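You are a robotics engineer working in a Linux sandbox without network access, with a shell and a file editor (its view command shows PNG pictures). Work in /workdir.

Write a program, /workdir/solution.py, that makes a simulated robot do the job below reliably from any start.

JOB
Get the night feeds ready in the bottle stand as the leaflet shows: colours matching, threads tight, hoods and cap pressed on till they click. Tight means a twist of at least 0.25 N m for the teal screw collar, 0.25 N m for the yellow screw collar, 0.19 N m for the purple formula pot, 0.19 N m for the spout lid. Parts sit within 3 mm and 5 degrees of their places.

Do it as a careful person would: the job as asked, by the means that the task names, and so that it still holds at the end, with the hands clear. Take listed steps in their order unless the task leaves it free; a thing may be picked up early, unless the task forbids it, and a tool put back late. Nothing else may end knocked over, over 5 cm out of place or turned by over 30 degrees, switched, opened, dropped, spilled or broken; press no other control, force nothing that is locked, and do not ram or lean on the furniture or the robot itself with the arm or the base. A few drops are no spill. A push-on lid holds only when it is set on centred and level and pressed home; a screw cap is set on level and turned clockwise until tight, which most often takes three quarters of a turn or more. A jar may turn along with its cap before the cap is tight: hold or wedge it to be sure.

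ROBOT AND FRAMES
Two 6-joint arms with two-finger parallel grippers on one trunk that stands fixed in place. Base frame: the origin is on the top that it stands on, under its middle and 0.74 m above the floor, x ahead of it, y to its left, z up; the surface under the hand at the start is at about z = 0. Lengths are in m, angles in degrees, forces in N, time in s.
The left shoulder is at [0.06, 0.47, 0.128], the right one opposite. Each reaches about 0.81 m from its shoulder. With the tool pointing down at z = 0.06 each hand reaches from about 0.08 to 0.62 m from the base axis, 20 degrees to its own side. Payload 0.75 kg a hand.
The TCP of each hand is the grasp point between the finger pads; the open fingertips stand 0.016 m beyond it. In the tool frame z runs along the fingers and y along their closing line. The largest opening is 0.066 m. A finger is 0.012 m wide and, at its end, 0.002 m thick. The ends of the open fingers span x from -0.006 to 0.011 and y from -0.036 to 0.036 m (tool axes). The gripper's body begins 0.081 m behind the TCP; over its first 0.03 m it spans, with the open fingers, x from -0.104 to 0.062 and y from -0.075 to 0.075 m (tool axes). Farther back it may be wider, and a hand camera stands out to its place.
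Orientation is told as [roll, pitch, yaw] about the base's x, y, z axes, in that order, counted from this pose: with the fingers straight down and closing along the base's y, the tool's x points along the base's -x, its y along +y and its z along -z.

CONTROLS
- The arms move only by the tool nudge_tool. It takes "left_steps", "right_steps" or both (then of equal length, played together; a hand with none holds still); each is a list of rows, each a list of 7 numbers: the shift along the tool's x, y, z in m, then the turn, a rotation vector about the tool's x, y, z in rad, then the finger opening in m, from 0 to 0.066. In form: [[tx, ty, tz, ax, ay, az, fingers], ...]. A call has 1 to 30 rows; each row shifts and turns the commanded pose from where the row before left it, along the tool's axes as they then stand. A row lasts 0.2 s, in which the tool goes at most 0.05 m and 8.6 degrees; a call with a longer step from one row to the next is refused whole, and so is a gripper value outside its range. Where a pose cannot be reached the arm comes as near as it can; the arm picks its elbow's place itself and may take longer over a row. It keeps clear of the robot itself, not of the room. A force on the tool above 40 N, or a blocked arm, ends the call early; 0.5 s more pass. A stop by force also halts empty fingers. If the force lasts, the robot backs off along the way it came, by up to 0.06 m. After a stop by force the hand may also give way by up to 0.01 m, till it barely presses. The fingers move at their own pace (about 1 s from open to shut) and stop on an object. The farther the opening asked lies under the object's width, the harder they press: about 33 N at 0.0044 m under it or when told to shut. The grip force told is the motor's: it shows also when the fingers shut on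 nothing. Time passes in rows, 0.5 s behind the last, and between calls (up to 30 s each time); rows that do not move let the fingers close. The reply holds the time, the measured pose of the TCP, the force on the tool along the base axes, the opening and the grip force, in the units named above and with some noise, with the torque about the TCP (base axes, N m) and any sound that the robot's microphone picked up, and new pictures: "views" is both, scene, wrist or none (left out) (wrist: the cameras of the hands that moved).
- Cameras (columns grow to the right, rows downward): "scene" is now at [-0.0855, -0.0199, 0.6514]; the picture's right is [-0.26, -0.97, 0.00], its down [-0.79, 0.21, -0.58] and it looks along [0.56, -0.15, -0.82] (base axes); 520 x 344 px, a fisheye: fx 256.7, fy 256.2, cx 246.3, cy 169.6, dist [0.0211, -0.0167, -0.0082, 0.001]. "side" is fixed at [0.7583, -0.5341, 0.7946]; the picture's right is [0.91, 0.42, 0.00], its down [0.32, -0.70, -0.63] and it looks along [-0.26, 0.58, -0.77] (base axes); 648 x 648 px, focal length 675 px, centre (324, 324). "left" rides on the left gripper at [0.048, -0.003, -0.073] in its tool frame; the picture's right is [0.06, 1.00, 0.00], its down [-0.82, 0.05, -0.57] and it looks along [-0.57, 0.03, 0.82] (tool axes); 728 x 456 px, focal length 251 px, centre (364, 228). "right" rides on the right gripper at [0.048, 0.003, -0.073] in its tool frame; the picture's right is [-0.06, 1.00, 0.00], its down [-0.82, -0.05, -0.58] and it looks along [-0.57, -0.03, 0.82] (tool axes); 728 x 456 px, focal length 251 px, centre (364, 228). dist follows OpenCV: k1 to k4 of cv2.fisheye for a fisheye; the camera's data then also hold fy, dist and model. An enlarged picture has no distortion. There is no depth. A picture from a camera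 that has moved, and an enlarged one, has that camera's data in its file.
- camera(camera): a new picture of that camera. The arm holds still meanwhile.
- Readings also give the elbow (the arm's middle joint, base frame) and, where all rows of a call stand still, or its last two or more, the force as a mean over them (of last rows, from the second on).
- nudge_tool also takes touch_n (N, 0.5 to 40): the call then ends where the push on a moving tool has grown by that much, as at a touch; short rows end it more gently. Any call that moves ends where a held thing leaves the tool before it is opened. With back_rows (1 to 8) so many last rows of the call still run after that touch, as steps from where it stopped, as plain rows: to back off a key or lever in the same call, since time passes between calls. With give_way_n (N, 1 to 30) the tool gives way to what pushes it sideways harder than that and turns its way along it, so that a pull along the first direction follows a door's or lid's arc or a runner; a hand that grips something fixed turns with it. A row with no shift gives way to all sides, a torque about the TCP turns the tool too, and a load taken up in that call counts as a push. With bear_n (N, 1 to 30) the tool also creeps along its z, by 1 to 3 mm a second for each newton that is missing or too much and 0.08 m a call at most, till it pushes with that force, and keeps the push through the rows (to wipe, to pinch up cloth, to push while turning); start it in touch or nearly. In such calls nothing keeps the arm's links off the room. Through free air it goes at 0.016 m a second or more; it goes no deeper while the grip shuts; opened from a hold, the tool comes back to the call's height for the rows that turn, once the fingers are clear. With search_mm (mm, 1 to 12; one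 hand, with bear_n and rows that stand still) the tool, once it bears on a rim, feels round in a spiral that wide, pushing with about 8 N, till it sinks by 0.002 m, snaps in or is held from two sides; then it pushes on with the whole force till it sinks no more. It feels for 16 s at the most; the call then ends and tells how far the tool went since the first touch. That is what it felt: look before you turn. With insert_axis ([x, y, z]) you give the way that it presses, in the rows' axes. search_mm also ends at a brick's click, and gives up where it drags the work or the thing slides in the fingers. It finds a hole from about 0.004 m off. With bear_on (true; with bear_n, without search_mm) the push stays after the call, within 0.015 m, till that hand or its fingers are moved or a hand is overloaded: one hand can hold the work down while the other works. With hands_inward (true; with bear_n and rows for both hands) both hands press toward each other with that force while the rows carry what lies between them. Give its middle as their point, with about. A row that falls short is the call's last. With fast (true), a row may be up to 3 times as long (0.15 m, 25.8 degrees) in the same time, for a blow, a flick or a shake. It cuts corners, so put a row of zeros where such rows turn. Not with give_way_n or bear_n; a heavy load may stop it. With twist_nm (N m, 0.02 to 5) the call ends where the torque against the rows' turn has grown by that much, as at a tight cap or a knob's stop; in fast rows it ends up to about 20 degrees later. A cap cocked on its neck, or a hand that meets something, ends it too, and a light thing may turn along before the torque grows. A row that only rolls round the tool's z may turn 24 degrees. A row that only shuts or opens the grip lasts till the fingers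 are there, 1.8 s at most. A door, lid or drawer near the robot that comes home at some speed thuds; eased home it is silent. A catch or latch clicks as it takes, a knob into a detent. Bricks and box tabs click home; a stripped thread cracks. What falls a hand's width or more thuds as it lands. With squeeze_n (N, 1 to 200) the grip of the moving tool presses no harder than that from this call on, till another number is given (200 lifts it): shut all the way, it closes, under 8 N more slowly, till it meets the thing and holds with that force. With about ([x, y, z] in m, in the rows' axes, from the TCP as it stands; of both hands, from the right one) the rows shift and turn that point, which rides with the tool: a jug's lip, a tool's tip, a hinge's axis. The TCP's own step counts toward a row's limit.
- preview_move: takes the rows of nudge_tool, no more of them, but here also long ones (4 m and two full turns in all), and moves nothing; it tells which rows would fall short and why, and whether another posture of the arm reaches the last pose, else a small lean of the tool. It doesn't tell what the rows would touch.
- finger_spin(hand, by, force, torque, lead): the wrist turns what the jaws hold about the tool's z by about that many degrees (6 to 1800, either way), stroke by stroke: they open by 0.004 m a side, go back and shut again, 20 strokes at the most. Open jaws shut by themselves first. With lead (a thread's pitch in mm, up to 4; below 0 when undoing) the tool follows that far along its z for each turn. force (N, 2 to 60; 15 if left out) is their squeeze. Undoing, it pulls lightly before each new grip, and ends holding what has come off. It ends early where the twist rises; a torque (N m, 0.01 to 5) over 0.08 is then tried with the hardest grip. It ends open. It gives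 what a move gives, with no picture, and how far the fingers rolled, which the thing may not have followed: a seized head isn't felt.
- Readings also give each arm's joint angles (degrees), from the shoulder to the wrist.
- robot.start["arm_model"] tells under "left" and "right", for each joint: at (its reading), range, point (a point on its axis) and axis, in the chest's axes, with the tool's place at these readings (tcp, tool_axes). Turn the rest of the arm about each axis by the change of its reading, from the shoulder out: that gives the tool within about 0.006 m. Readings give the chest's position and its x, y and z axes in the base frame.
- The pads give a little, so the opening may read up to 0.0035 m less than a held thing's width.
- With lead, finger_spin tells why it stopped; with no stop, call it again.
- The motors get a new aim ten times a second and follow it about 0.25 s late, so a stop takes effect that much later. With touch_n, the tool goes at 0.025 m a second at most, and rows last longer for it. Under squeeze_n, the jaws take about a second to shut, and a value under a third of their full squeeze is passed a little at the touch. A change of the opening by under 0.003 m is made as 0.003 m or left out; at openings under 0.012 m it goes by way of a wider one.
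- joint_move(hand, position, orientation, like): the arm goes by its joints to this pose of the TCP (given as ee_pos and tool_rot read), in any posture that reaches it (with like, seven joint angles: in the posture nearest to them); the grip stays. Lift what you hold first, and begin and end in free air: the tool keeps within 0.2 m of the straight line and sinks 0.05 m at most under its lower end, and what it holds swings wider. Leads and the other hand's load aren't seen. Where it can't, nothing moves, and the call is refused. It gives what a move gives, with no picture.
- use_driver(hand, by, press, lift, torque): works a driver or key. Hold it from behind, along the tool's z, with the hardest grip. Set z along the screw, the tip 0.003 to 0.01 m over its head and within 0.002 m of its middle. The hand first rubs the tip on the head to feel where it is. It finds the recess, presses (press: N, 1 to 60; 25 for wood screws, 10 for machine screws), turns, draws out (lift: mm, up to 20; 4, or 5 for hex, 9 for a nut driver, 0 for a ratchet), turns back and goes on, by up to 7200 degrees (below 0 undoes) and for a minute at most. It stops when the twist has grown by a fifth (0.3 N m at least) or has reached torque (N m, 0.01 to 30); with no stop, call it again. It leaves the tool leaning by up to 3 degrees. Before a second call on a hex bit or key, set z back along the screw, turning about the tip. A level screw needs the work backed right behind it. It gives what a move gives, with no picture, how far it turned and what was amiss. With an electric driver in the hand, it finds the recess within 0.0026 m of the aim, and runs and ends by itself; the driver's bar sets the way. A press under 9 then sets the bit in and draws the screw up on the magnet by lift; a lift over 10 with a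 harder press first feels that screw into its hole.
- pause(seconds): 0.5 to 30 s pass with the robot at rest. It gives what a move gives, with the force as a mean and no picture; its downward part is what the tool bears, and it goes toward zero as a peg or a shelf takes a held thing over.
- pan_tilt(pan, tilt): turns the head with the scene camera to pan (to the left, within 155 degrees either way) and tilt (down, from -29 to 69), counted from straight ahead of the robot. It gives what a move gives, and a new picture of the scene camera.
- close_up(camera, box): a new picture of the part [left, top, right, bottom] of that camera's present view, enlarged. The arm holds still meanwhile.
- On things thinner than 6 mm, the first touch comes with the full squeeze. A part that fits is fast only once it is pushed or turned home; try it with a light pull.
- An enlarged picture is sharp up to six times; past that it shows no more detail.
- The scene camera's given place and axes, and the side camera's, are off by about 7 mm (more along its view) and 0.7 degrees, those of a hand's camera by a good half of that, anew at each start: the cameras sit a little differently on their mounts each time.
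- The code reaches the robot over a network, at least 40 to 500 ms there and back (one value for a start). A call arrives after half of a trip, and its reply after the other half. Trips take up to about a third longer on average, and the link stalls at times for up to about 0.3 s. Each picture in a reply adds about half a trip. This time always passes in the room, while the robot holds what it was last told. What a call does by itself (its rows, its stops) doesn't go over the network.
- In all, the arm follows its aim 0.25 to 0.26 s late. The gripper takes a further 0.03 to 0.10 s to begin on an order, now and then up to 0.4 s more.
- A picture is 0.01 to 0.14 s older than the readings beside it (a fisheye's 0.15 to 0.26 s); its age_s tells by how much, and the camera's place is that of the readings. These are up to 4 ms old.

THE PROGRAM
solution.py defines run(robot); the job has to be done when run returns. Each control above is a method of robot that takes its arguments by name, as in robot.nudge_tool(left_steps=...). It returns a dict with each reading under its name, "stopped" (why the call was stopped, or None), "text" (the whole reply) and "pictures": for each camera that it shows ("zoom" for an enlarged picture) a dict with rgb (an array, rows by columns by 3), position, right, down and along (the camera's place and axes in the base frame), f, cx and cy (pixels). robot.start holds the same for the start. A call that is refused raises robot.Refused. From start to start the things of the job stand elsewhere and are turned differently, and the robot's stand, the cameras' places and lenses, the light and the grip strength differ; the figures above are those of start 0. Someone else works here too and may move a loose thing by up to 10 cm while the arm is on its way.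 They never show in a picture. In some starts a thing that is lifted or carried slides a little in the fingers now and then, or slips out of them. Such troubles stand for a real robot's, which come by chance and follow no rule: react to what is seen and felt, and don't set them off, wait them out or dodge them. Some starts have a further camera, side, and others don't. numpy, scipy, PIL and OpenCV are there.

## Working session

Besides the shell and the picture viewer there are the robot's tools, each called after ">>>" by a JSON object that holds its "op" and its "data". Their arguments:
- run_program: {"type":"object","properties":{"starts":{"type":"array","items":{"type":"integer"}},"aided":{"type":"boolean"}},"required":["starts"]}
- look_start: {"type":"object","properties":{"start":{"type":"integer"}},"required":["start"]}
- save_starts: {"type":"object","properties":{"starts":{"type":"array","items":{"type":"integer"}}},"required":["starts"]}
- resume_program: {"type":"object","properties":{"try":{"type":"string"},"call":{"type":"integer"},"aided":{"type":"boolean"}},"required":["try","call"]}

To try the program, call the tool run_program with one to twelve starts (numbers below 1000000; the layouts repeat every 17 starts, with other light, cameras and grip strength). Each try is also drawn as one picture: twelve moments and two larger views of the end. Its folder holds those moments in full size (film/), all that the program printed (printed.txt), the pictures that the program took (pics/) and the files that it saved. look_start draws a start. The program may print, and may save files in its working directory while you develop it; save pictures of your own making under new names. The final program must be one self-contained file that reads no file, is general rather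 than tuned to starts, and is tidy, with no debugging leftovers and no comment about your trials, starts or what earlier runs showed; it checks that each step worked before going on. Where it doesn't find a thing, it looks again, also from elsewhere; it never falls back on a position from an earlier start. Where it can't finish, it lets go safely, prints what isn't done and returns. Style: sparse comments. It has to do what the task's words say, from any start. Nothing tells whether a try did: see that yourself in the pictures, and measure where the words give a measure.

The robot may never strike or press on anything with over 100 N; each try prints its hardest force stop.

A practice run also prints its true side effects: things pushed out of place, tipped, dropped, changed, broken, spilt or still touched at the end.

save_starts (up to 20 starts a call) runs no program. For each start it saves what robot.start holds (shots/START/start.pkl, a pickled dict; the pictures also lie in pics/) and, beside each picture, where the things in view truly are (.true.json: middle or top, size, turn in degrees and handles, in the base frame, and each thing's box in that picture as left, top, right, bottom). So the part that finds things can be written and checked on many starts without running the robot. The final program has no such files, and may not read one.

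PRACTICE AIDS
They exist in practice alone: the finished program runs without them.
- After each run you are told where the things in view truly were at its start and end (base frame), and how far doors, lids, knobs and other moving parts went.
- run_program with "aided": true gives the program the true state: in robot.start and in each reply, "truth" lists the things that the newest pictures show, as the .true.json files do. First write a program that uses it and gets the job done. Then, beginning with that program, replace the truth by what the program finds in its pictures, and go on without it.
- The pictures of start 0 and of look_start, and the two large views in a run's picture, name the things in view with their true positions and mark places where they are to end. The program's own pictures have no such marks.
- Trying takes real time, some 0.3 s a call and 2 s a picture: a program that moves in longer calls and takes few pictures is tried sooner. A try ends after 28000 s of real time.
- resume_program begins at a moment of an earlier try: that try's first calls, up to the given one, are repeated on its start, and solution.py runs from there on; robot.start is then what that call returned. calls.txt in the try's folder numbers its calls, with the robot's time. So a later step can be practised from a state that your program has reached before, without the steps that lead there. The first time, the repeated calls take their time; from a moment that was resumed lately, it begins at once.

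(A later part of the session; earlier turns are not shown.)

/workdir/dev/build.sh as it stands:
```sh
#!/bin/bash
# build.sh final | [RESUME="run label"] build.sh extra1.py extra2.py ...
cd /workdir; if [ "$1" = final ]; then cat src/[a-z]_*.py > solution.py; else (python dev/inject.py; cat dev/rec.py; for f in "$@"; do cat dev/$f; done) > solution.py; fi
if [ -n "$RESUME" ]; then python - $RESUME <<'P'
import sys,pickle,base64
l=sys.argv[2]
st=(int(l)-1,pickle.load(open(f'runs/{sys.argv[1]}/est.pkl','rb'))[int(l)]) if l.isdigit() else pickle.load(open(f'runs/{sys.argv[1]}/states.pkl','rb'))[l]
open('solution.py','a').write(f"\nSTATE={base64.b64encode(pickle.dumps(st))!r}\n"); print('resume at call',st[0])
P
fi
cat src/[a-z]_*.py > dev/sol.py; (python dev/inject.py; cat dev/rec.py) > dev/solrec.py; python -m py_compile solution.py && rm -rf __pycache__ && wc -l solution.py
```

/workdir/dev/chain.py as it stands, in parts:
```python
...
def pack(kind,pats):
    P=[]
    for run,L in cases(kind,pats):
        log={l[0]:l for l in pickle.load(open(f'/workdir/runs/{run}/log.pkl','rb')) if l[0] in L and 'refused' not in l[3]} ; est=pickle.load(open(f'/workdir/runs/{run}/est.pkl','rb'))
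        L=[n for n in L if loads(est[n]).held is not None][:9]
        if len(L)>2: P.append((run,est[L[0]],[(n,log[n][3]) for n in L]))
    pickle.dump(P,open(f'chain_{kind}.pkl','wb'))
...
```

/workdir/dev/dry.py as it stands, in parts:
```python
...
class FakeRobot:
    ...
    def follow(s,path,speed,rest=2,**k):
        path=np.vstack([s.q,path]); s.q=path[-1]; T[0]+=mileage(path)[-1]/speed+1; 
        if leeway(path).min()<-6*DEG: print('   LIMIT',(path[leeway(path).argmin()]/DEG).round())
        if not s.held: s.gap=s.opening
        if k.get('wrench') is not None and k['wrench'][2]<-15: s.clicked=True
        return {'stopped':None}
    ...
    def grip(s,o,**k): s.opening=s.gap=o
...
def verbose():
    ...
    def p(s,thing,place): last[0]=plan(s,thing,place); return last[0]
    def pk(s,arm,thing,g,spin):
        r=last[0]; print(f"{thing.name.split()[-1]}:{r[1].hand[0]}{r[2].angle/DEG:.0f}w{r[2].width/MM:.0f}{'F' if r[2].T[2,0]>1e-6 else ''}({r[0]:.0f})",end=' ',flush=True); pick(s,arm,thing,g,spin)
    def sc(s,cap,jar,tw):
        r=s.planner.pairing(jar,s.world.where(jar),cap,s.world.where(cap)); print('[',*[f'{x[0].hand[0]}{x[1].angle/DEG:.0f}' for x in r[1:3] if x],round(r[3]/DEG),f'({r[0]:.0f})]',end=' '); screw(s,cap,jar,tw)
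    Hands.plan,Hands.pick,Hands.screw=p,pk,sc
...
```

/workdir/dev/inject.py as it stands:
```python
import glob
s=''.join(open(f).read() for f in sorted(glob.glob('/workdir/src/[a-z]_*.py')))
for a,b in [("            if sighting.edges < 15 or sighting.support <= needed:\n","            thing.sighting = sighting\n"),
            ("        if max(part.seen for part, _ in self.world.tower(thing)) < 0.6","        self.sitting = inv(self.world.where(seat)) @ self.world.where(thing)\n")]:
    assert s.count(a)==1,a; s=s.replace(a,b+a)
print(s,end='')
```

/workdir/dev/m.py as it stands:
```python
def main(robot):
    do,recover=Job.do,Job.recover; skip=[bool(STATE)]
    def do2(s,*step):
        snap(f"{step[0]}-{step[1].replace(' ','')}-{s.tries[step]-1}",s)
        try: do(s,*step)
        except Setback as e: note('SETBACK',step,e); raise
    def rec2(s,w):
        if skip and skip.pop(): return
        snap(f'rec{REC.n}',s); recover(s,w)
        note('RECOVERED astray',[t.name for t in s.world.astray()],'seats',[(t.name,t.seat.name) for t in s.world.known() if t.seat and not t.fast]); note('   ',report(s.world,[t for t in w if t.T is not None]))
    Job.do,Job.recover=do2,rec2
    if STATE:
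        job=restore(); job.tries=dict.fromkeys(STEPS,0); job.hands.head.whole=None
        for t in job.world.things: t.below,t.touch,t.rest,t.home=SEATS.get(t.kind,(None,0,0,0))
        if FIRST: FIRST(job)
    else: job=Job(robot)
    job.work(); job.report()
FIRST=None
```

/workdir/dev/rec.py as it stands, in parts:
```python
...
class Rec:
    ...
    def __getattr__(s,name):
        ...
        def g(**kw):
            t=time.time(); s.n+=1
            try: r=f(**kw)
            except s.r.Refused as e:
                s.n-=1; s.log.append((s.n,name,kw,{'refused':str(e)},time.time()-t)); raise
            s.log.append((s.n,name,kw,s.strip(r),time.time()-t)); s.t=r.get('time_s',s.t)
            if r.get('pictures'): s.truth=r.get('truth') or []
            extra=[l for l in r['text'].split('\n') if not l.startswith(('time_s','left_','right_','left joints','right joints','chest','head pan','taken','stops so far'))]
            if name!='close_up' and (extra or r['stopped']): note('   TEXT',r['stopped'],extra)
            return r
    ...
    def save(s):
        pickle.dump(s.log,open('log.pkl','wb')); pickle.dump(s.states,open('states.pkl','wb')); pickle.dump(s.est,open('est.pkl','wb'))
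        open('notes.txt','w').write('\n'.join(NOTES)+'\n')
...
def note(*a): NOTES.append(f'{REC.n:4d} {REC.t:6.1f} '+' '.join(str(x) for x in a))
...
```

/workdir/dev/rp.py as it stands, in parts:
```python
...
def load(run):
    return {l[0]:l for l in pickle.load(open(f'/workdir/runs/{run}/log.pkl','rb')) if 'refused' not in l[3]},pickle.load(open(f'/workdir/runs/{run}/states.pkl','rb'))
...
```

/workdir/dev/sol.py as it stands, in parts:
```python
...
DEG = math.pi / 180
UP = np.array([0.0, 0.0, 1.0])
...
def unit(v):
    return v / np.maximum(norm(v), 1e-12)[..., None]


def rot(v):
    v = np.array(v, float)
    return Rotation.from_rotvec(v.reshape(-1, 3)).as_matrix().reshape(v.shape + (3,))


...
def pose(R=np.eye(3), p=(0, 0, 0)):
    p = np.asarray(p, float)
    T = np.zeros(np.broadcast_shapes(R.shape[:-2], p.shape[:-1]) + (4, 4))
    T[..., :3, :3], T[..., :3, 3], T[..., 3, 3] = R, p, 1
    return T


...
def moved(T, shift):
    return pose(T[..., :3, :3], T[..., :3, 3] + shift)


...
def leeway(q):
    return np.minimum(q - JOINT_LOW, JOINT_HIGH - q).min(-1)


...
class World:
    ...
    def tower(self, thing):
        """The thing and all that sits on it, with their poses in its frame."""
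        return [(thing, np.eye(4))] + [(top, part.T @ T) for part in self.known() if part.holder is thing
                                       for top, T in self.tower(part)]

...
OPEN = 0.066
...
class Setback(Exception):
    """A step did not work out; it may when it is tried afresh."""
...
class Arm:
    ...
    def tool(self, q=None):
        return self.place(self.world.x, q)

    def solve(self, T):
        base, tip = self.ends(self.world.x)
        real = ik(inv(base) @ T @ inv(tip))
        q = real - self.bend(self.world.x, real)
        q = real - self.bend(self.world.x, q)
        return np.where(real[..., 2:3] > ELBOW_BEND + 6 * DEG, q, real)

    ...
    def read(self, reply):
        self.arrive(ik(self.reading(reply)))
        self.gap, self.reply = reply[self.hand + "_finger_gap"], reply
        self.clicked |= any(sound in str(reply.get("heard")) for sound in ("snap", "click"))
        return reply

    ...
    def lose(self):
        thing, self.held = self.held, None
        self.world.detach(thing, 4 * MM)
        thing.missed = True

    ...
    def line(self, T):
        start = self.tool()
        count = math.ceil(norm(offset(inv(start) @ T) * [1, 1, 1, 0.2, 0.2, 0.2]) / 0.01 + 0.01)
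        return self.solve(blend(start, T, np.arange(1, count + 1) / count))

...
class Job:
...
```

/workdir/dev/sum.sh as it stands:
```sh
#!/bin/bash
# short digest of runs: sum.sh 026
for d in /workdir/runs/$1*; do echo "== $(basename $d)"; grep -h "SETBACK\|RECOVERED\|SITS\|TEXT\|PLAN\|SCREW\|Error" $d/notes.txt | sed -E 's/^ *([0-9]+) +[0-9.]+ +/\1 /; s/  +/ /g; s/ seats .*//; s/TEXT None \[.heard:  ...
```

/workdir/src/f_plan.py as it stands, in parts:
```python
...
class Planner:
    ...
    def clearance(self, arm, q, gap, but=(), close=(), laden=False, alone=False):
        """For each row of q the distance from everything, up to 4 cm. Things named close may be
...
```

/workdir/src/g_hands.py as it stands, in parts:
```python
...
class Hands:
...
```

```bash
cd /workdir/dev && sed -i 's/r\[2\]\.angle\/DEG/180-tilt_of(r[2].T)\/DEG/; s/x\[1\]\.angle\/DEG/180-tilt_of(x[1].T)\/DEG/' dry.py && cat > drop.py <<'E'
_main=main
def main(robot):
    rng=np.random.default_rng(int(abs(sum(robot.start['left_ee_pos'])+7*sum(robot.start['right_ee_pos']))*1e4)+int(robot.start['pictures']['scene']['rgb'].sum()%100000))
    W={('teal','start'):1,('yellow','start'):1,('yellow','bench'):2,('teal','bench'):2,('yellow','ring'):3,('teal','ring'):3,('pink','start'):.5,('pink','bench'):1,('pink','top pot'):1,('pink','lid'):1,('pink','ring'):2.5,
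       ('teal','collar'):.7,('yellow','collar'):.7,('teal','hood'):.7,('yellow','hood'):.7,('pink','cap'):1,('teal','teat'):.5,('yellow','teat'):.5}
    ks=list(W); p=np.array([W[k] for k in ks]); due={ks[i] for i in rng.choice(len(ks),3,replace=False,p=p/p.sum())}
    if DUE is not None: due=set(DUE)
    note('DUE',due); now=[None]
    do,travel=Job.do,Hands.travel
    def do3(s,*step):
        if REC.t>LIMIT: raise RuntimeError('too long')
        now[0]=step; return do(s,*step)
    def travel3(s,arm,q):
        if arm.held and arm.laden and now[0] in due:
            due.remove(now[0]); t=arm.held; T=arm.tool(); d=(arm.tool(q)-T)[:3,3]*[1,1,0]; d=unit(d)
            tall=t.kind=='bottle' or len(s.world.tower(t))>2
            tilt=rng.uniform(12,25)*DEG*(tall and rng.random()<.65); a=rng.uniform(0,math.tau)
            goal=moved(T,UP*rng.uniform(.005,.015)+d*rng.uniform(.005,.02))
            R=pose(rot(tilt*np.array([math.cos(a),math.sin(a),0])),goal[:3,3])
            G=R@moved(goal,-goal[:3,3])
            for k in range(12):
                qq=arm.solve(G)
                if leeway(qq[None]).min()>0 and s.planner.clearance(arm,qq[None],arm.gap,laden=True)[0]>.004: break
                a=rng.uniform(0,math.tau); G=pose(rot(tilt*np.array([math.cos(a),math.sin(a),0])),goal[:3,3])@moved(goal,-goal[:3,3])
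            else: G=goal
            arm.follow(arm.line(G),.05); o=arm.opening
            note('DROP',t.name,round(tilt/DEG),round(a/DEG))
            arm.grip(OPEN); arm.follow([arm.q],.03); arm.lose(); arm.opening=arm.grasp.opening
            raise Setback(f'DROPPED {t.name}')
        return travel(s,arm,q)
    Job.do,Hands.travel=do3,travel3
    _main(robot)
DUE=None; LIMIT=3600
E
./build.sh m.py drop.py; cat dry.py | head -70
```

```text
2245 solution.py
import sys,json,time,pickle
from sol import *
from logs import KIND
class FakeRobot:
    def __init__(s): s.start=pickle.load(open('/workdir/shots/0/start.pkl','rb'))
T=[0]
def dry_arm():
    def follow(s,path,speed,rest=2,**k):
        path=np.vstack([s.q,path]); s.q=path[-1]; T[0]+=mileage(path)[-1]/speed+1; 
        if leeway(path).min()<-6*DEG: print('   LIMIT',(path[leeway(path).argmin()]/DEG).round())
        if not s.held: s.gap=s.opening
        if k.get('wrench') is not None and k['wrench'][2]<-15: s.clicked=True
        return {'stopped':None}
    def look(s):
        for t in s.world.things: t.seen=True
    Arm.follow=follow; Arm.look=look; Arm.read=lambda s,r:r
    def grip(s,o,**k): s.opening=s.gap=o
    Arm.grip=grip
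    def close_on(s,arm,thing,force): arm.gap=arm.grasp.width; arm.opening=0
    Hands.close_on=close_on; Hands.survey=lambda s:None; Hands.watch=lambda s,t:None; Arm.resync=lambda s:None
    def twist(s,p):
        low=[t for t in s.world.things if t.kind in TIGHT and t.holder and not t.fast and t.T[2,3]<t.home+.1*MM]
        return (-1 if s.held else 1)*bool(low)
    Arm.twist=twist
def setup(n,dirs=None):
    job=Job(FakeRobot()); world,H=job.world,job.hands; tr=json.load(open(f'/workdir/shots/{n}/pics/000_scene.true.json'))['things']; D={}
    for a in H.arms: a.q=a.posture(*HOME); a.outlooks=2
    def add(k,c,T):
        t=[t for t in world.things if (t.kind,t.colour)==(k,c) and t.T is None][0]; world.put(t,T,np.zeros((6,6))); D.setdefault(k,[]).append(t); D[c+' '+k]=t
    for t in tr:
        c=np.array(t['centre'])
        if t['name']=='bottle stand':
            a=np.radians(t['yaw']); u=np.array([np.cos(a),np.sin(a),0])
            for k,col in ((-1,'teal'),(0,'pink'),(1,'yellow')): add('ring',col,pose(p=(c+k*.085*u)*[1,1,0]+UP*STAND_FLOOR))
        elif t['name'] in KIND:
            k,col=KIND[t['name']]; k={'pink':'base pot','purple':'top pot'}.get(k,k)
            R=np.eye(3) if t['tilt']<5 else rot_about(2,(t['yaw'] if dirs is None else dirs)*DEG)@rot_about(1,t['tilt']*DEG)
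            add(k,col,pose(R,c-R@SHAPES[k].middle))
    pink=world.where(D['pink base pot'])[:2,3]; best=None
    for t,nom in [(x,(-39,80)) for x in D['teat']]+[(D['teal bottle'],(-117,0))]:
        v=(world.where(t)[:2,3]-pink)/MM; a=np.arctan2(v[1],v[0])-np.arctan2(nom[1],nom[0]); a=(a+np.pi)%math.tau-np.pi; e=abs(norm(v)-norm(np.array(nom)))
        if abs(a)<.2 and (best is None or e<best[0]): best=(e,a)
    D['tray']=pose(rot_about(2,best[1]),np.r_[pink,0])
    for y in (80,160): add('peg','grey',pose(p=apply(D['tray'],np.array([[39,y,4]])*MM)[0]))
    return job,H,D
def verbose():
    pick,screw,press=Hands.pick,Hands.screw,Hands.press; plan=Hands.plan; last=[0]
    def p(s,thing,place): last[0]=plan(s,thing,place); return last[0]
    def pk(s,arm,thing,g,spin):
        r=last[0]; print(f"{thing.name.split()[-1]}:{r[1].hand[0]}{180-tilt_of(r[2].T)/DEG:.0f}w{r[2].width/MM:.0f}{'F' if r[2].T[2,0]>1e-6 else ''}({r[0]:.0f})",end=' ',flush=True); pick(s,arm,thing,g,spin)
    def sc(s,cap,jar,tw):
        r=s.planner.pairing(jar,s.world.where(jar),cap,s.world.where(cap)); print('[',*[f'{x[0].hand[0]}{180-tilt_of(x[1].T)/DEG:.0f}' for x in r[1:3] if x],round(r[3]/DEG),f'({r[0]:.0f})]',end=' '); screw(s,cap,jar,tw)
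    Hands.plan,Hands.pick,Hands.screw=p,pk,sc
if __name__=='__main__':
    dry_arm(); verbose()
    for n in map(int,sys.argv[1:]):
        job,H,D=setup(n); T[0]=0; print('\n==',n); t0=time.time(); job.work(); job.report(); print('time',round(T[0]),round(time.time()-t0))
```

```bash
cd /workdir && df -h . | tail -1; du -sh runs; nproc
```

```text
/dev/vda        252G   22G   60G  27% /
20G	runs
2
```

>>> {"op": "run_program", "data": {"starts": [100,101,102,103,104,105,106,107,108,109,110,111]}}

```text
start 100: the simulator could not run this start; take another

start 101: the simulator could not run this start; take another

start 102: the simulator could not run this start; take another

start 103: the program ran to its end; ended at 2187 s after 1252 calls; force stops 0; side effects: none; picture: runs/039_start103/film.png
truly, at the start (base frame, m): bottle stand middle [0.508, 0.05, 0.018], turned 90.0 degrees; teal feeding bottle middle [0.45, -0.31, 0.054], turned 90.0 degrees; vent tube middle [0.606, -0.23, 0.045], turned 0.0 degrees; silicone teat middle [0.528, -0.23, 0.024], turned 0.0 degrees; yellow feeding bottle middle [0.373, -0.228, 0.05], turned -98.0 degrees; vent tube middle [0.579, -0.161, 0.017], turned -166.0 degrees; silicone teat middle [0.505, -0.149, 0.024], turned 64.0 degrees; pink formula pot middle [0.567, -0.31, 0.025], turned 90.0 degrees; teal screw collar middle [0.579, 0.247, 0.014], turned 0.0 degrees; teal bottle hood middle [0.423, 0.248, 0.031], turned 0.0 degrees; yellow screw collar middle [0.58, 0.327, 0.014], turned 0.0 degrees; yellow bottle hood middle [0.424, 0.328, 0.031], turned 0.0 degrees; purple formula pot middle [0.432, 0.408, 0.029], turned 90.0 degrees; spout lid middle [0.541, 0.407, 0.023],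 turned 90.0 degrees; spout cap middle [0.501, 0.288, 0.012], turned 0.0 degrees; night feed leaflet middle [0.188, -0.007, 0.133], turned 89.0 degrees
truly, at the end (base frame, m): bottle stand middle [0.508, 0.05, 0.018], turned 90.0 degrees; teal feeding bottle middle [0.508, -0.034, 0.062], turned 101.0 degrees; vent tube middle [0.508, -0.035, 0.084], turned 10.0 degrees; silicone teat middle [0.507, 0.134, 0.134], turned 63.0 degrees; yellow feeding bottle middle [0.507, 0.134, 0.062], turned -121.0 degrees; vent tube middle [0.508, 0.134, 0.084], turned -147.0 degrees; silicone teat middle [0.508, -0.035, 0.134], turned 106.0 degrees; pink formula pot middle [0.508, 0.05, 0.033], turned 149.0 degrees; teal screw collar middle [0.508, -0.034, 0.109], turned 11.0 degrees; teal bottle hood middle [0.508, -0.034, 0.138], turned -72.0 degrees; yellow screw collar middle [0.507, 0.134, 0.109], turned -33.0 degrees; yellow bottle hood middle [0.507, 0.134, 0.138], turned -46.0 degrees; purple formula pot middle [0.508, 0.05, 0.071], turned 80.0 degrees; spout lid middle [0.508, 0.05, 0.107], turned 89.0 degrees; spout cap middle [0.508, 0.05, 0.124], turned -65.0 degrees; green toddler t-shirt middle [0.501, -0.52, 0.022], its own corners (two of the hem, then the upper outer ends) [[0.455, -0.464, 0.016], [0.487, -0.467, 0.001], [0.472, -0.523, 0.001], [0.604, -0.466, 0.001]], the middle of its top edge [0.516, -0.554, 0.004], 23% lying open
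Dropped cream teat; looking again.
Dropped teal collar; looking again.
Dropped yellow hood; looking again.
The night feeds are ready.

start 104: the simulator could not run this start; take another

start 105: the simulator could not run this start; take another

start 106: the simulator could not run this start; take another

start 107: the simulator could not run this start; take another

start 108: the simulator could not run this start; take another

start 109: the program ran to its end; ended at 2542 s after 1368 calls; force stops 0; side effects: none; picture: runs/039_start109/film.png
truly, at the start (base frame, m): bottle stand middle [0.508, 0.05, 0.018], turned 90.0 degrees; teal feeding bottle middle [0.41, -0.308, 0.054], turned 79.0 degrees; vent tube middle [0.583, -0.204, 0.017], turned -112.0 degrees; silicone teat middle [0.501, -0.244, 0.024], turned -11.0 degrees; yellow feeding bottle middle [0.424, -0.23, 0.054], turned 119.0 degrees; vent tube middle [0.59, -0.122, 0.016], turned -31.0 degrees; silicone teat middle [0.468, -0.137, 0.024], turned 158.0 degrees; pink formula pot middle [0.525, -0.33, 0.025], turned 79.0 degrees; teal screw collar middle [0.606, 0.25, 0.014], turned 0.0 degrees; teal bottle hood middle [0.45, 0.25, 0.031], turned 0.0 degrees; yellow screw collar middle [0.606, 0.33, 0.014], turned 0.0 degrees; yellow bottle hood middle [0.45, 0.33, 0.031], turned 0.0 degrees; purple formula pot middle [0.458, 0.41, 0.029], turned 90.0 degrees; spout lid middle [0.567, 0.41, 0.023], turned 90.0 degrees; spout cap middle [0.528, 0.29, 0.012], turned 0.0 degrees; night feed leaflet middle [0.189, 0.006, 0.133], turned 100.0 degrees
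truly, at the end (base frame, m): bottle stand middle [0.508, 0.05, 0.018], turned 90.0 degrees; teal feeding bottle middle [0.507, -0.035, 0.062], turned 97.0 degrees; vent tube middle [0.508, -0.036, 0.084], turned 107.0 degrees; silicone teat middle [0.507, 0.134, 0.134], turned 87.0 degrees; yellow feeding bottle middle [0.508, 0.134, 0.062], turned 115.0 degrees; vent tube middle [0.508, 0.134, 0.084], turned 134.0 degrees; silicone teat middle [0.508, -0.036, 0.134], turned 157.0 degrees; pink formula pot middle [0.507, 0.051, 0.033], turned 97.0 degrees; teal screw collar middle [0.507, -0.035, 0.109], turned 16.0 degrees; teal bottle hood middle [0.507, -0.035, 0.138], turned -71.0 degrees; yellow screw collar middle [0.508, 0.134, 0.109], turned -19.0 degrees; yellow bottle hood middle [0.508, 0.134, 0.138], turned -57.0 degrees; purple formula pot middle [0.507, 0.051, 0.071], turned 73.0 degrees; spout lid middle [0.507, 0.051, 0.107], turned 36.0 degrees; spout cap middle [0.507, 0.051, 0.124], turned -51.0 degrees; green toddler t-shirt middle [0.501, -0.52, 0.022], its own corners (two of the hem, then the upper outer ends) [[0.455, -0.464, 0.016], [0.487, -0.467, 0.001], [0.472, -0.523, 0.001], [0.604, -0.466, 0.001]], the middle of its top edge [0.516, -0.554, 0.004], 23% lying open
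The cream teat does not sit on the blue vent; looking again.
Dropped teal collar; looking again.
The teal collar is not where it was; looking again.
Dropped purple top pot; looking again.
Dropped pink base pot; looking again.
The night feeds are ready.

start 110: the simulator could not run this start; take another

start 111: the simulator could not run this start; take another
```

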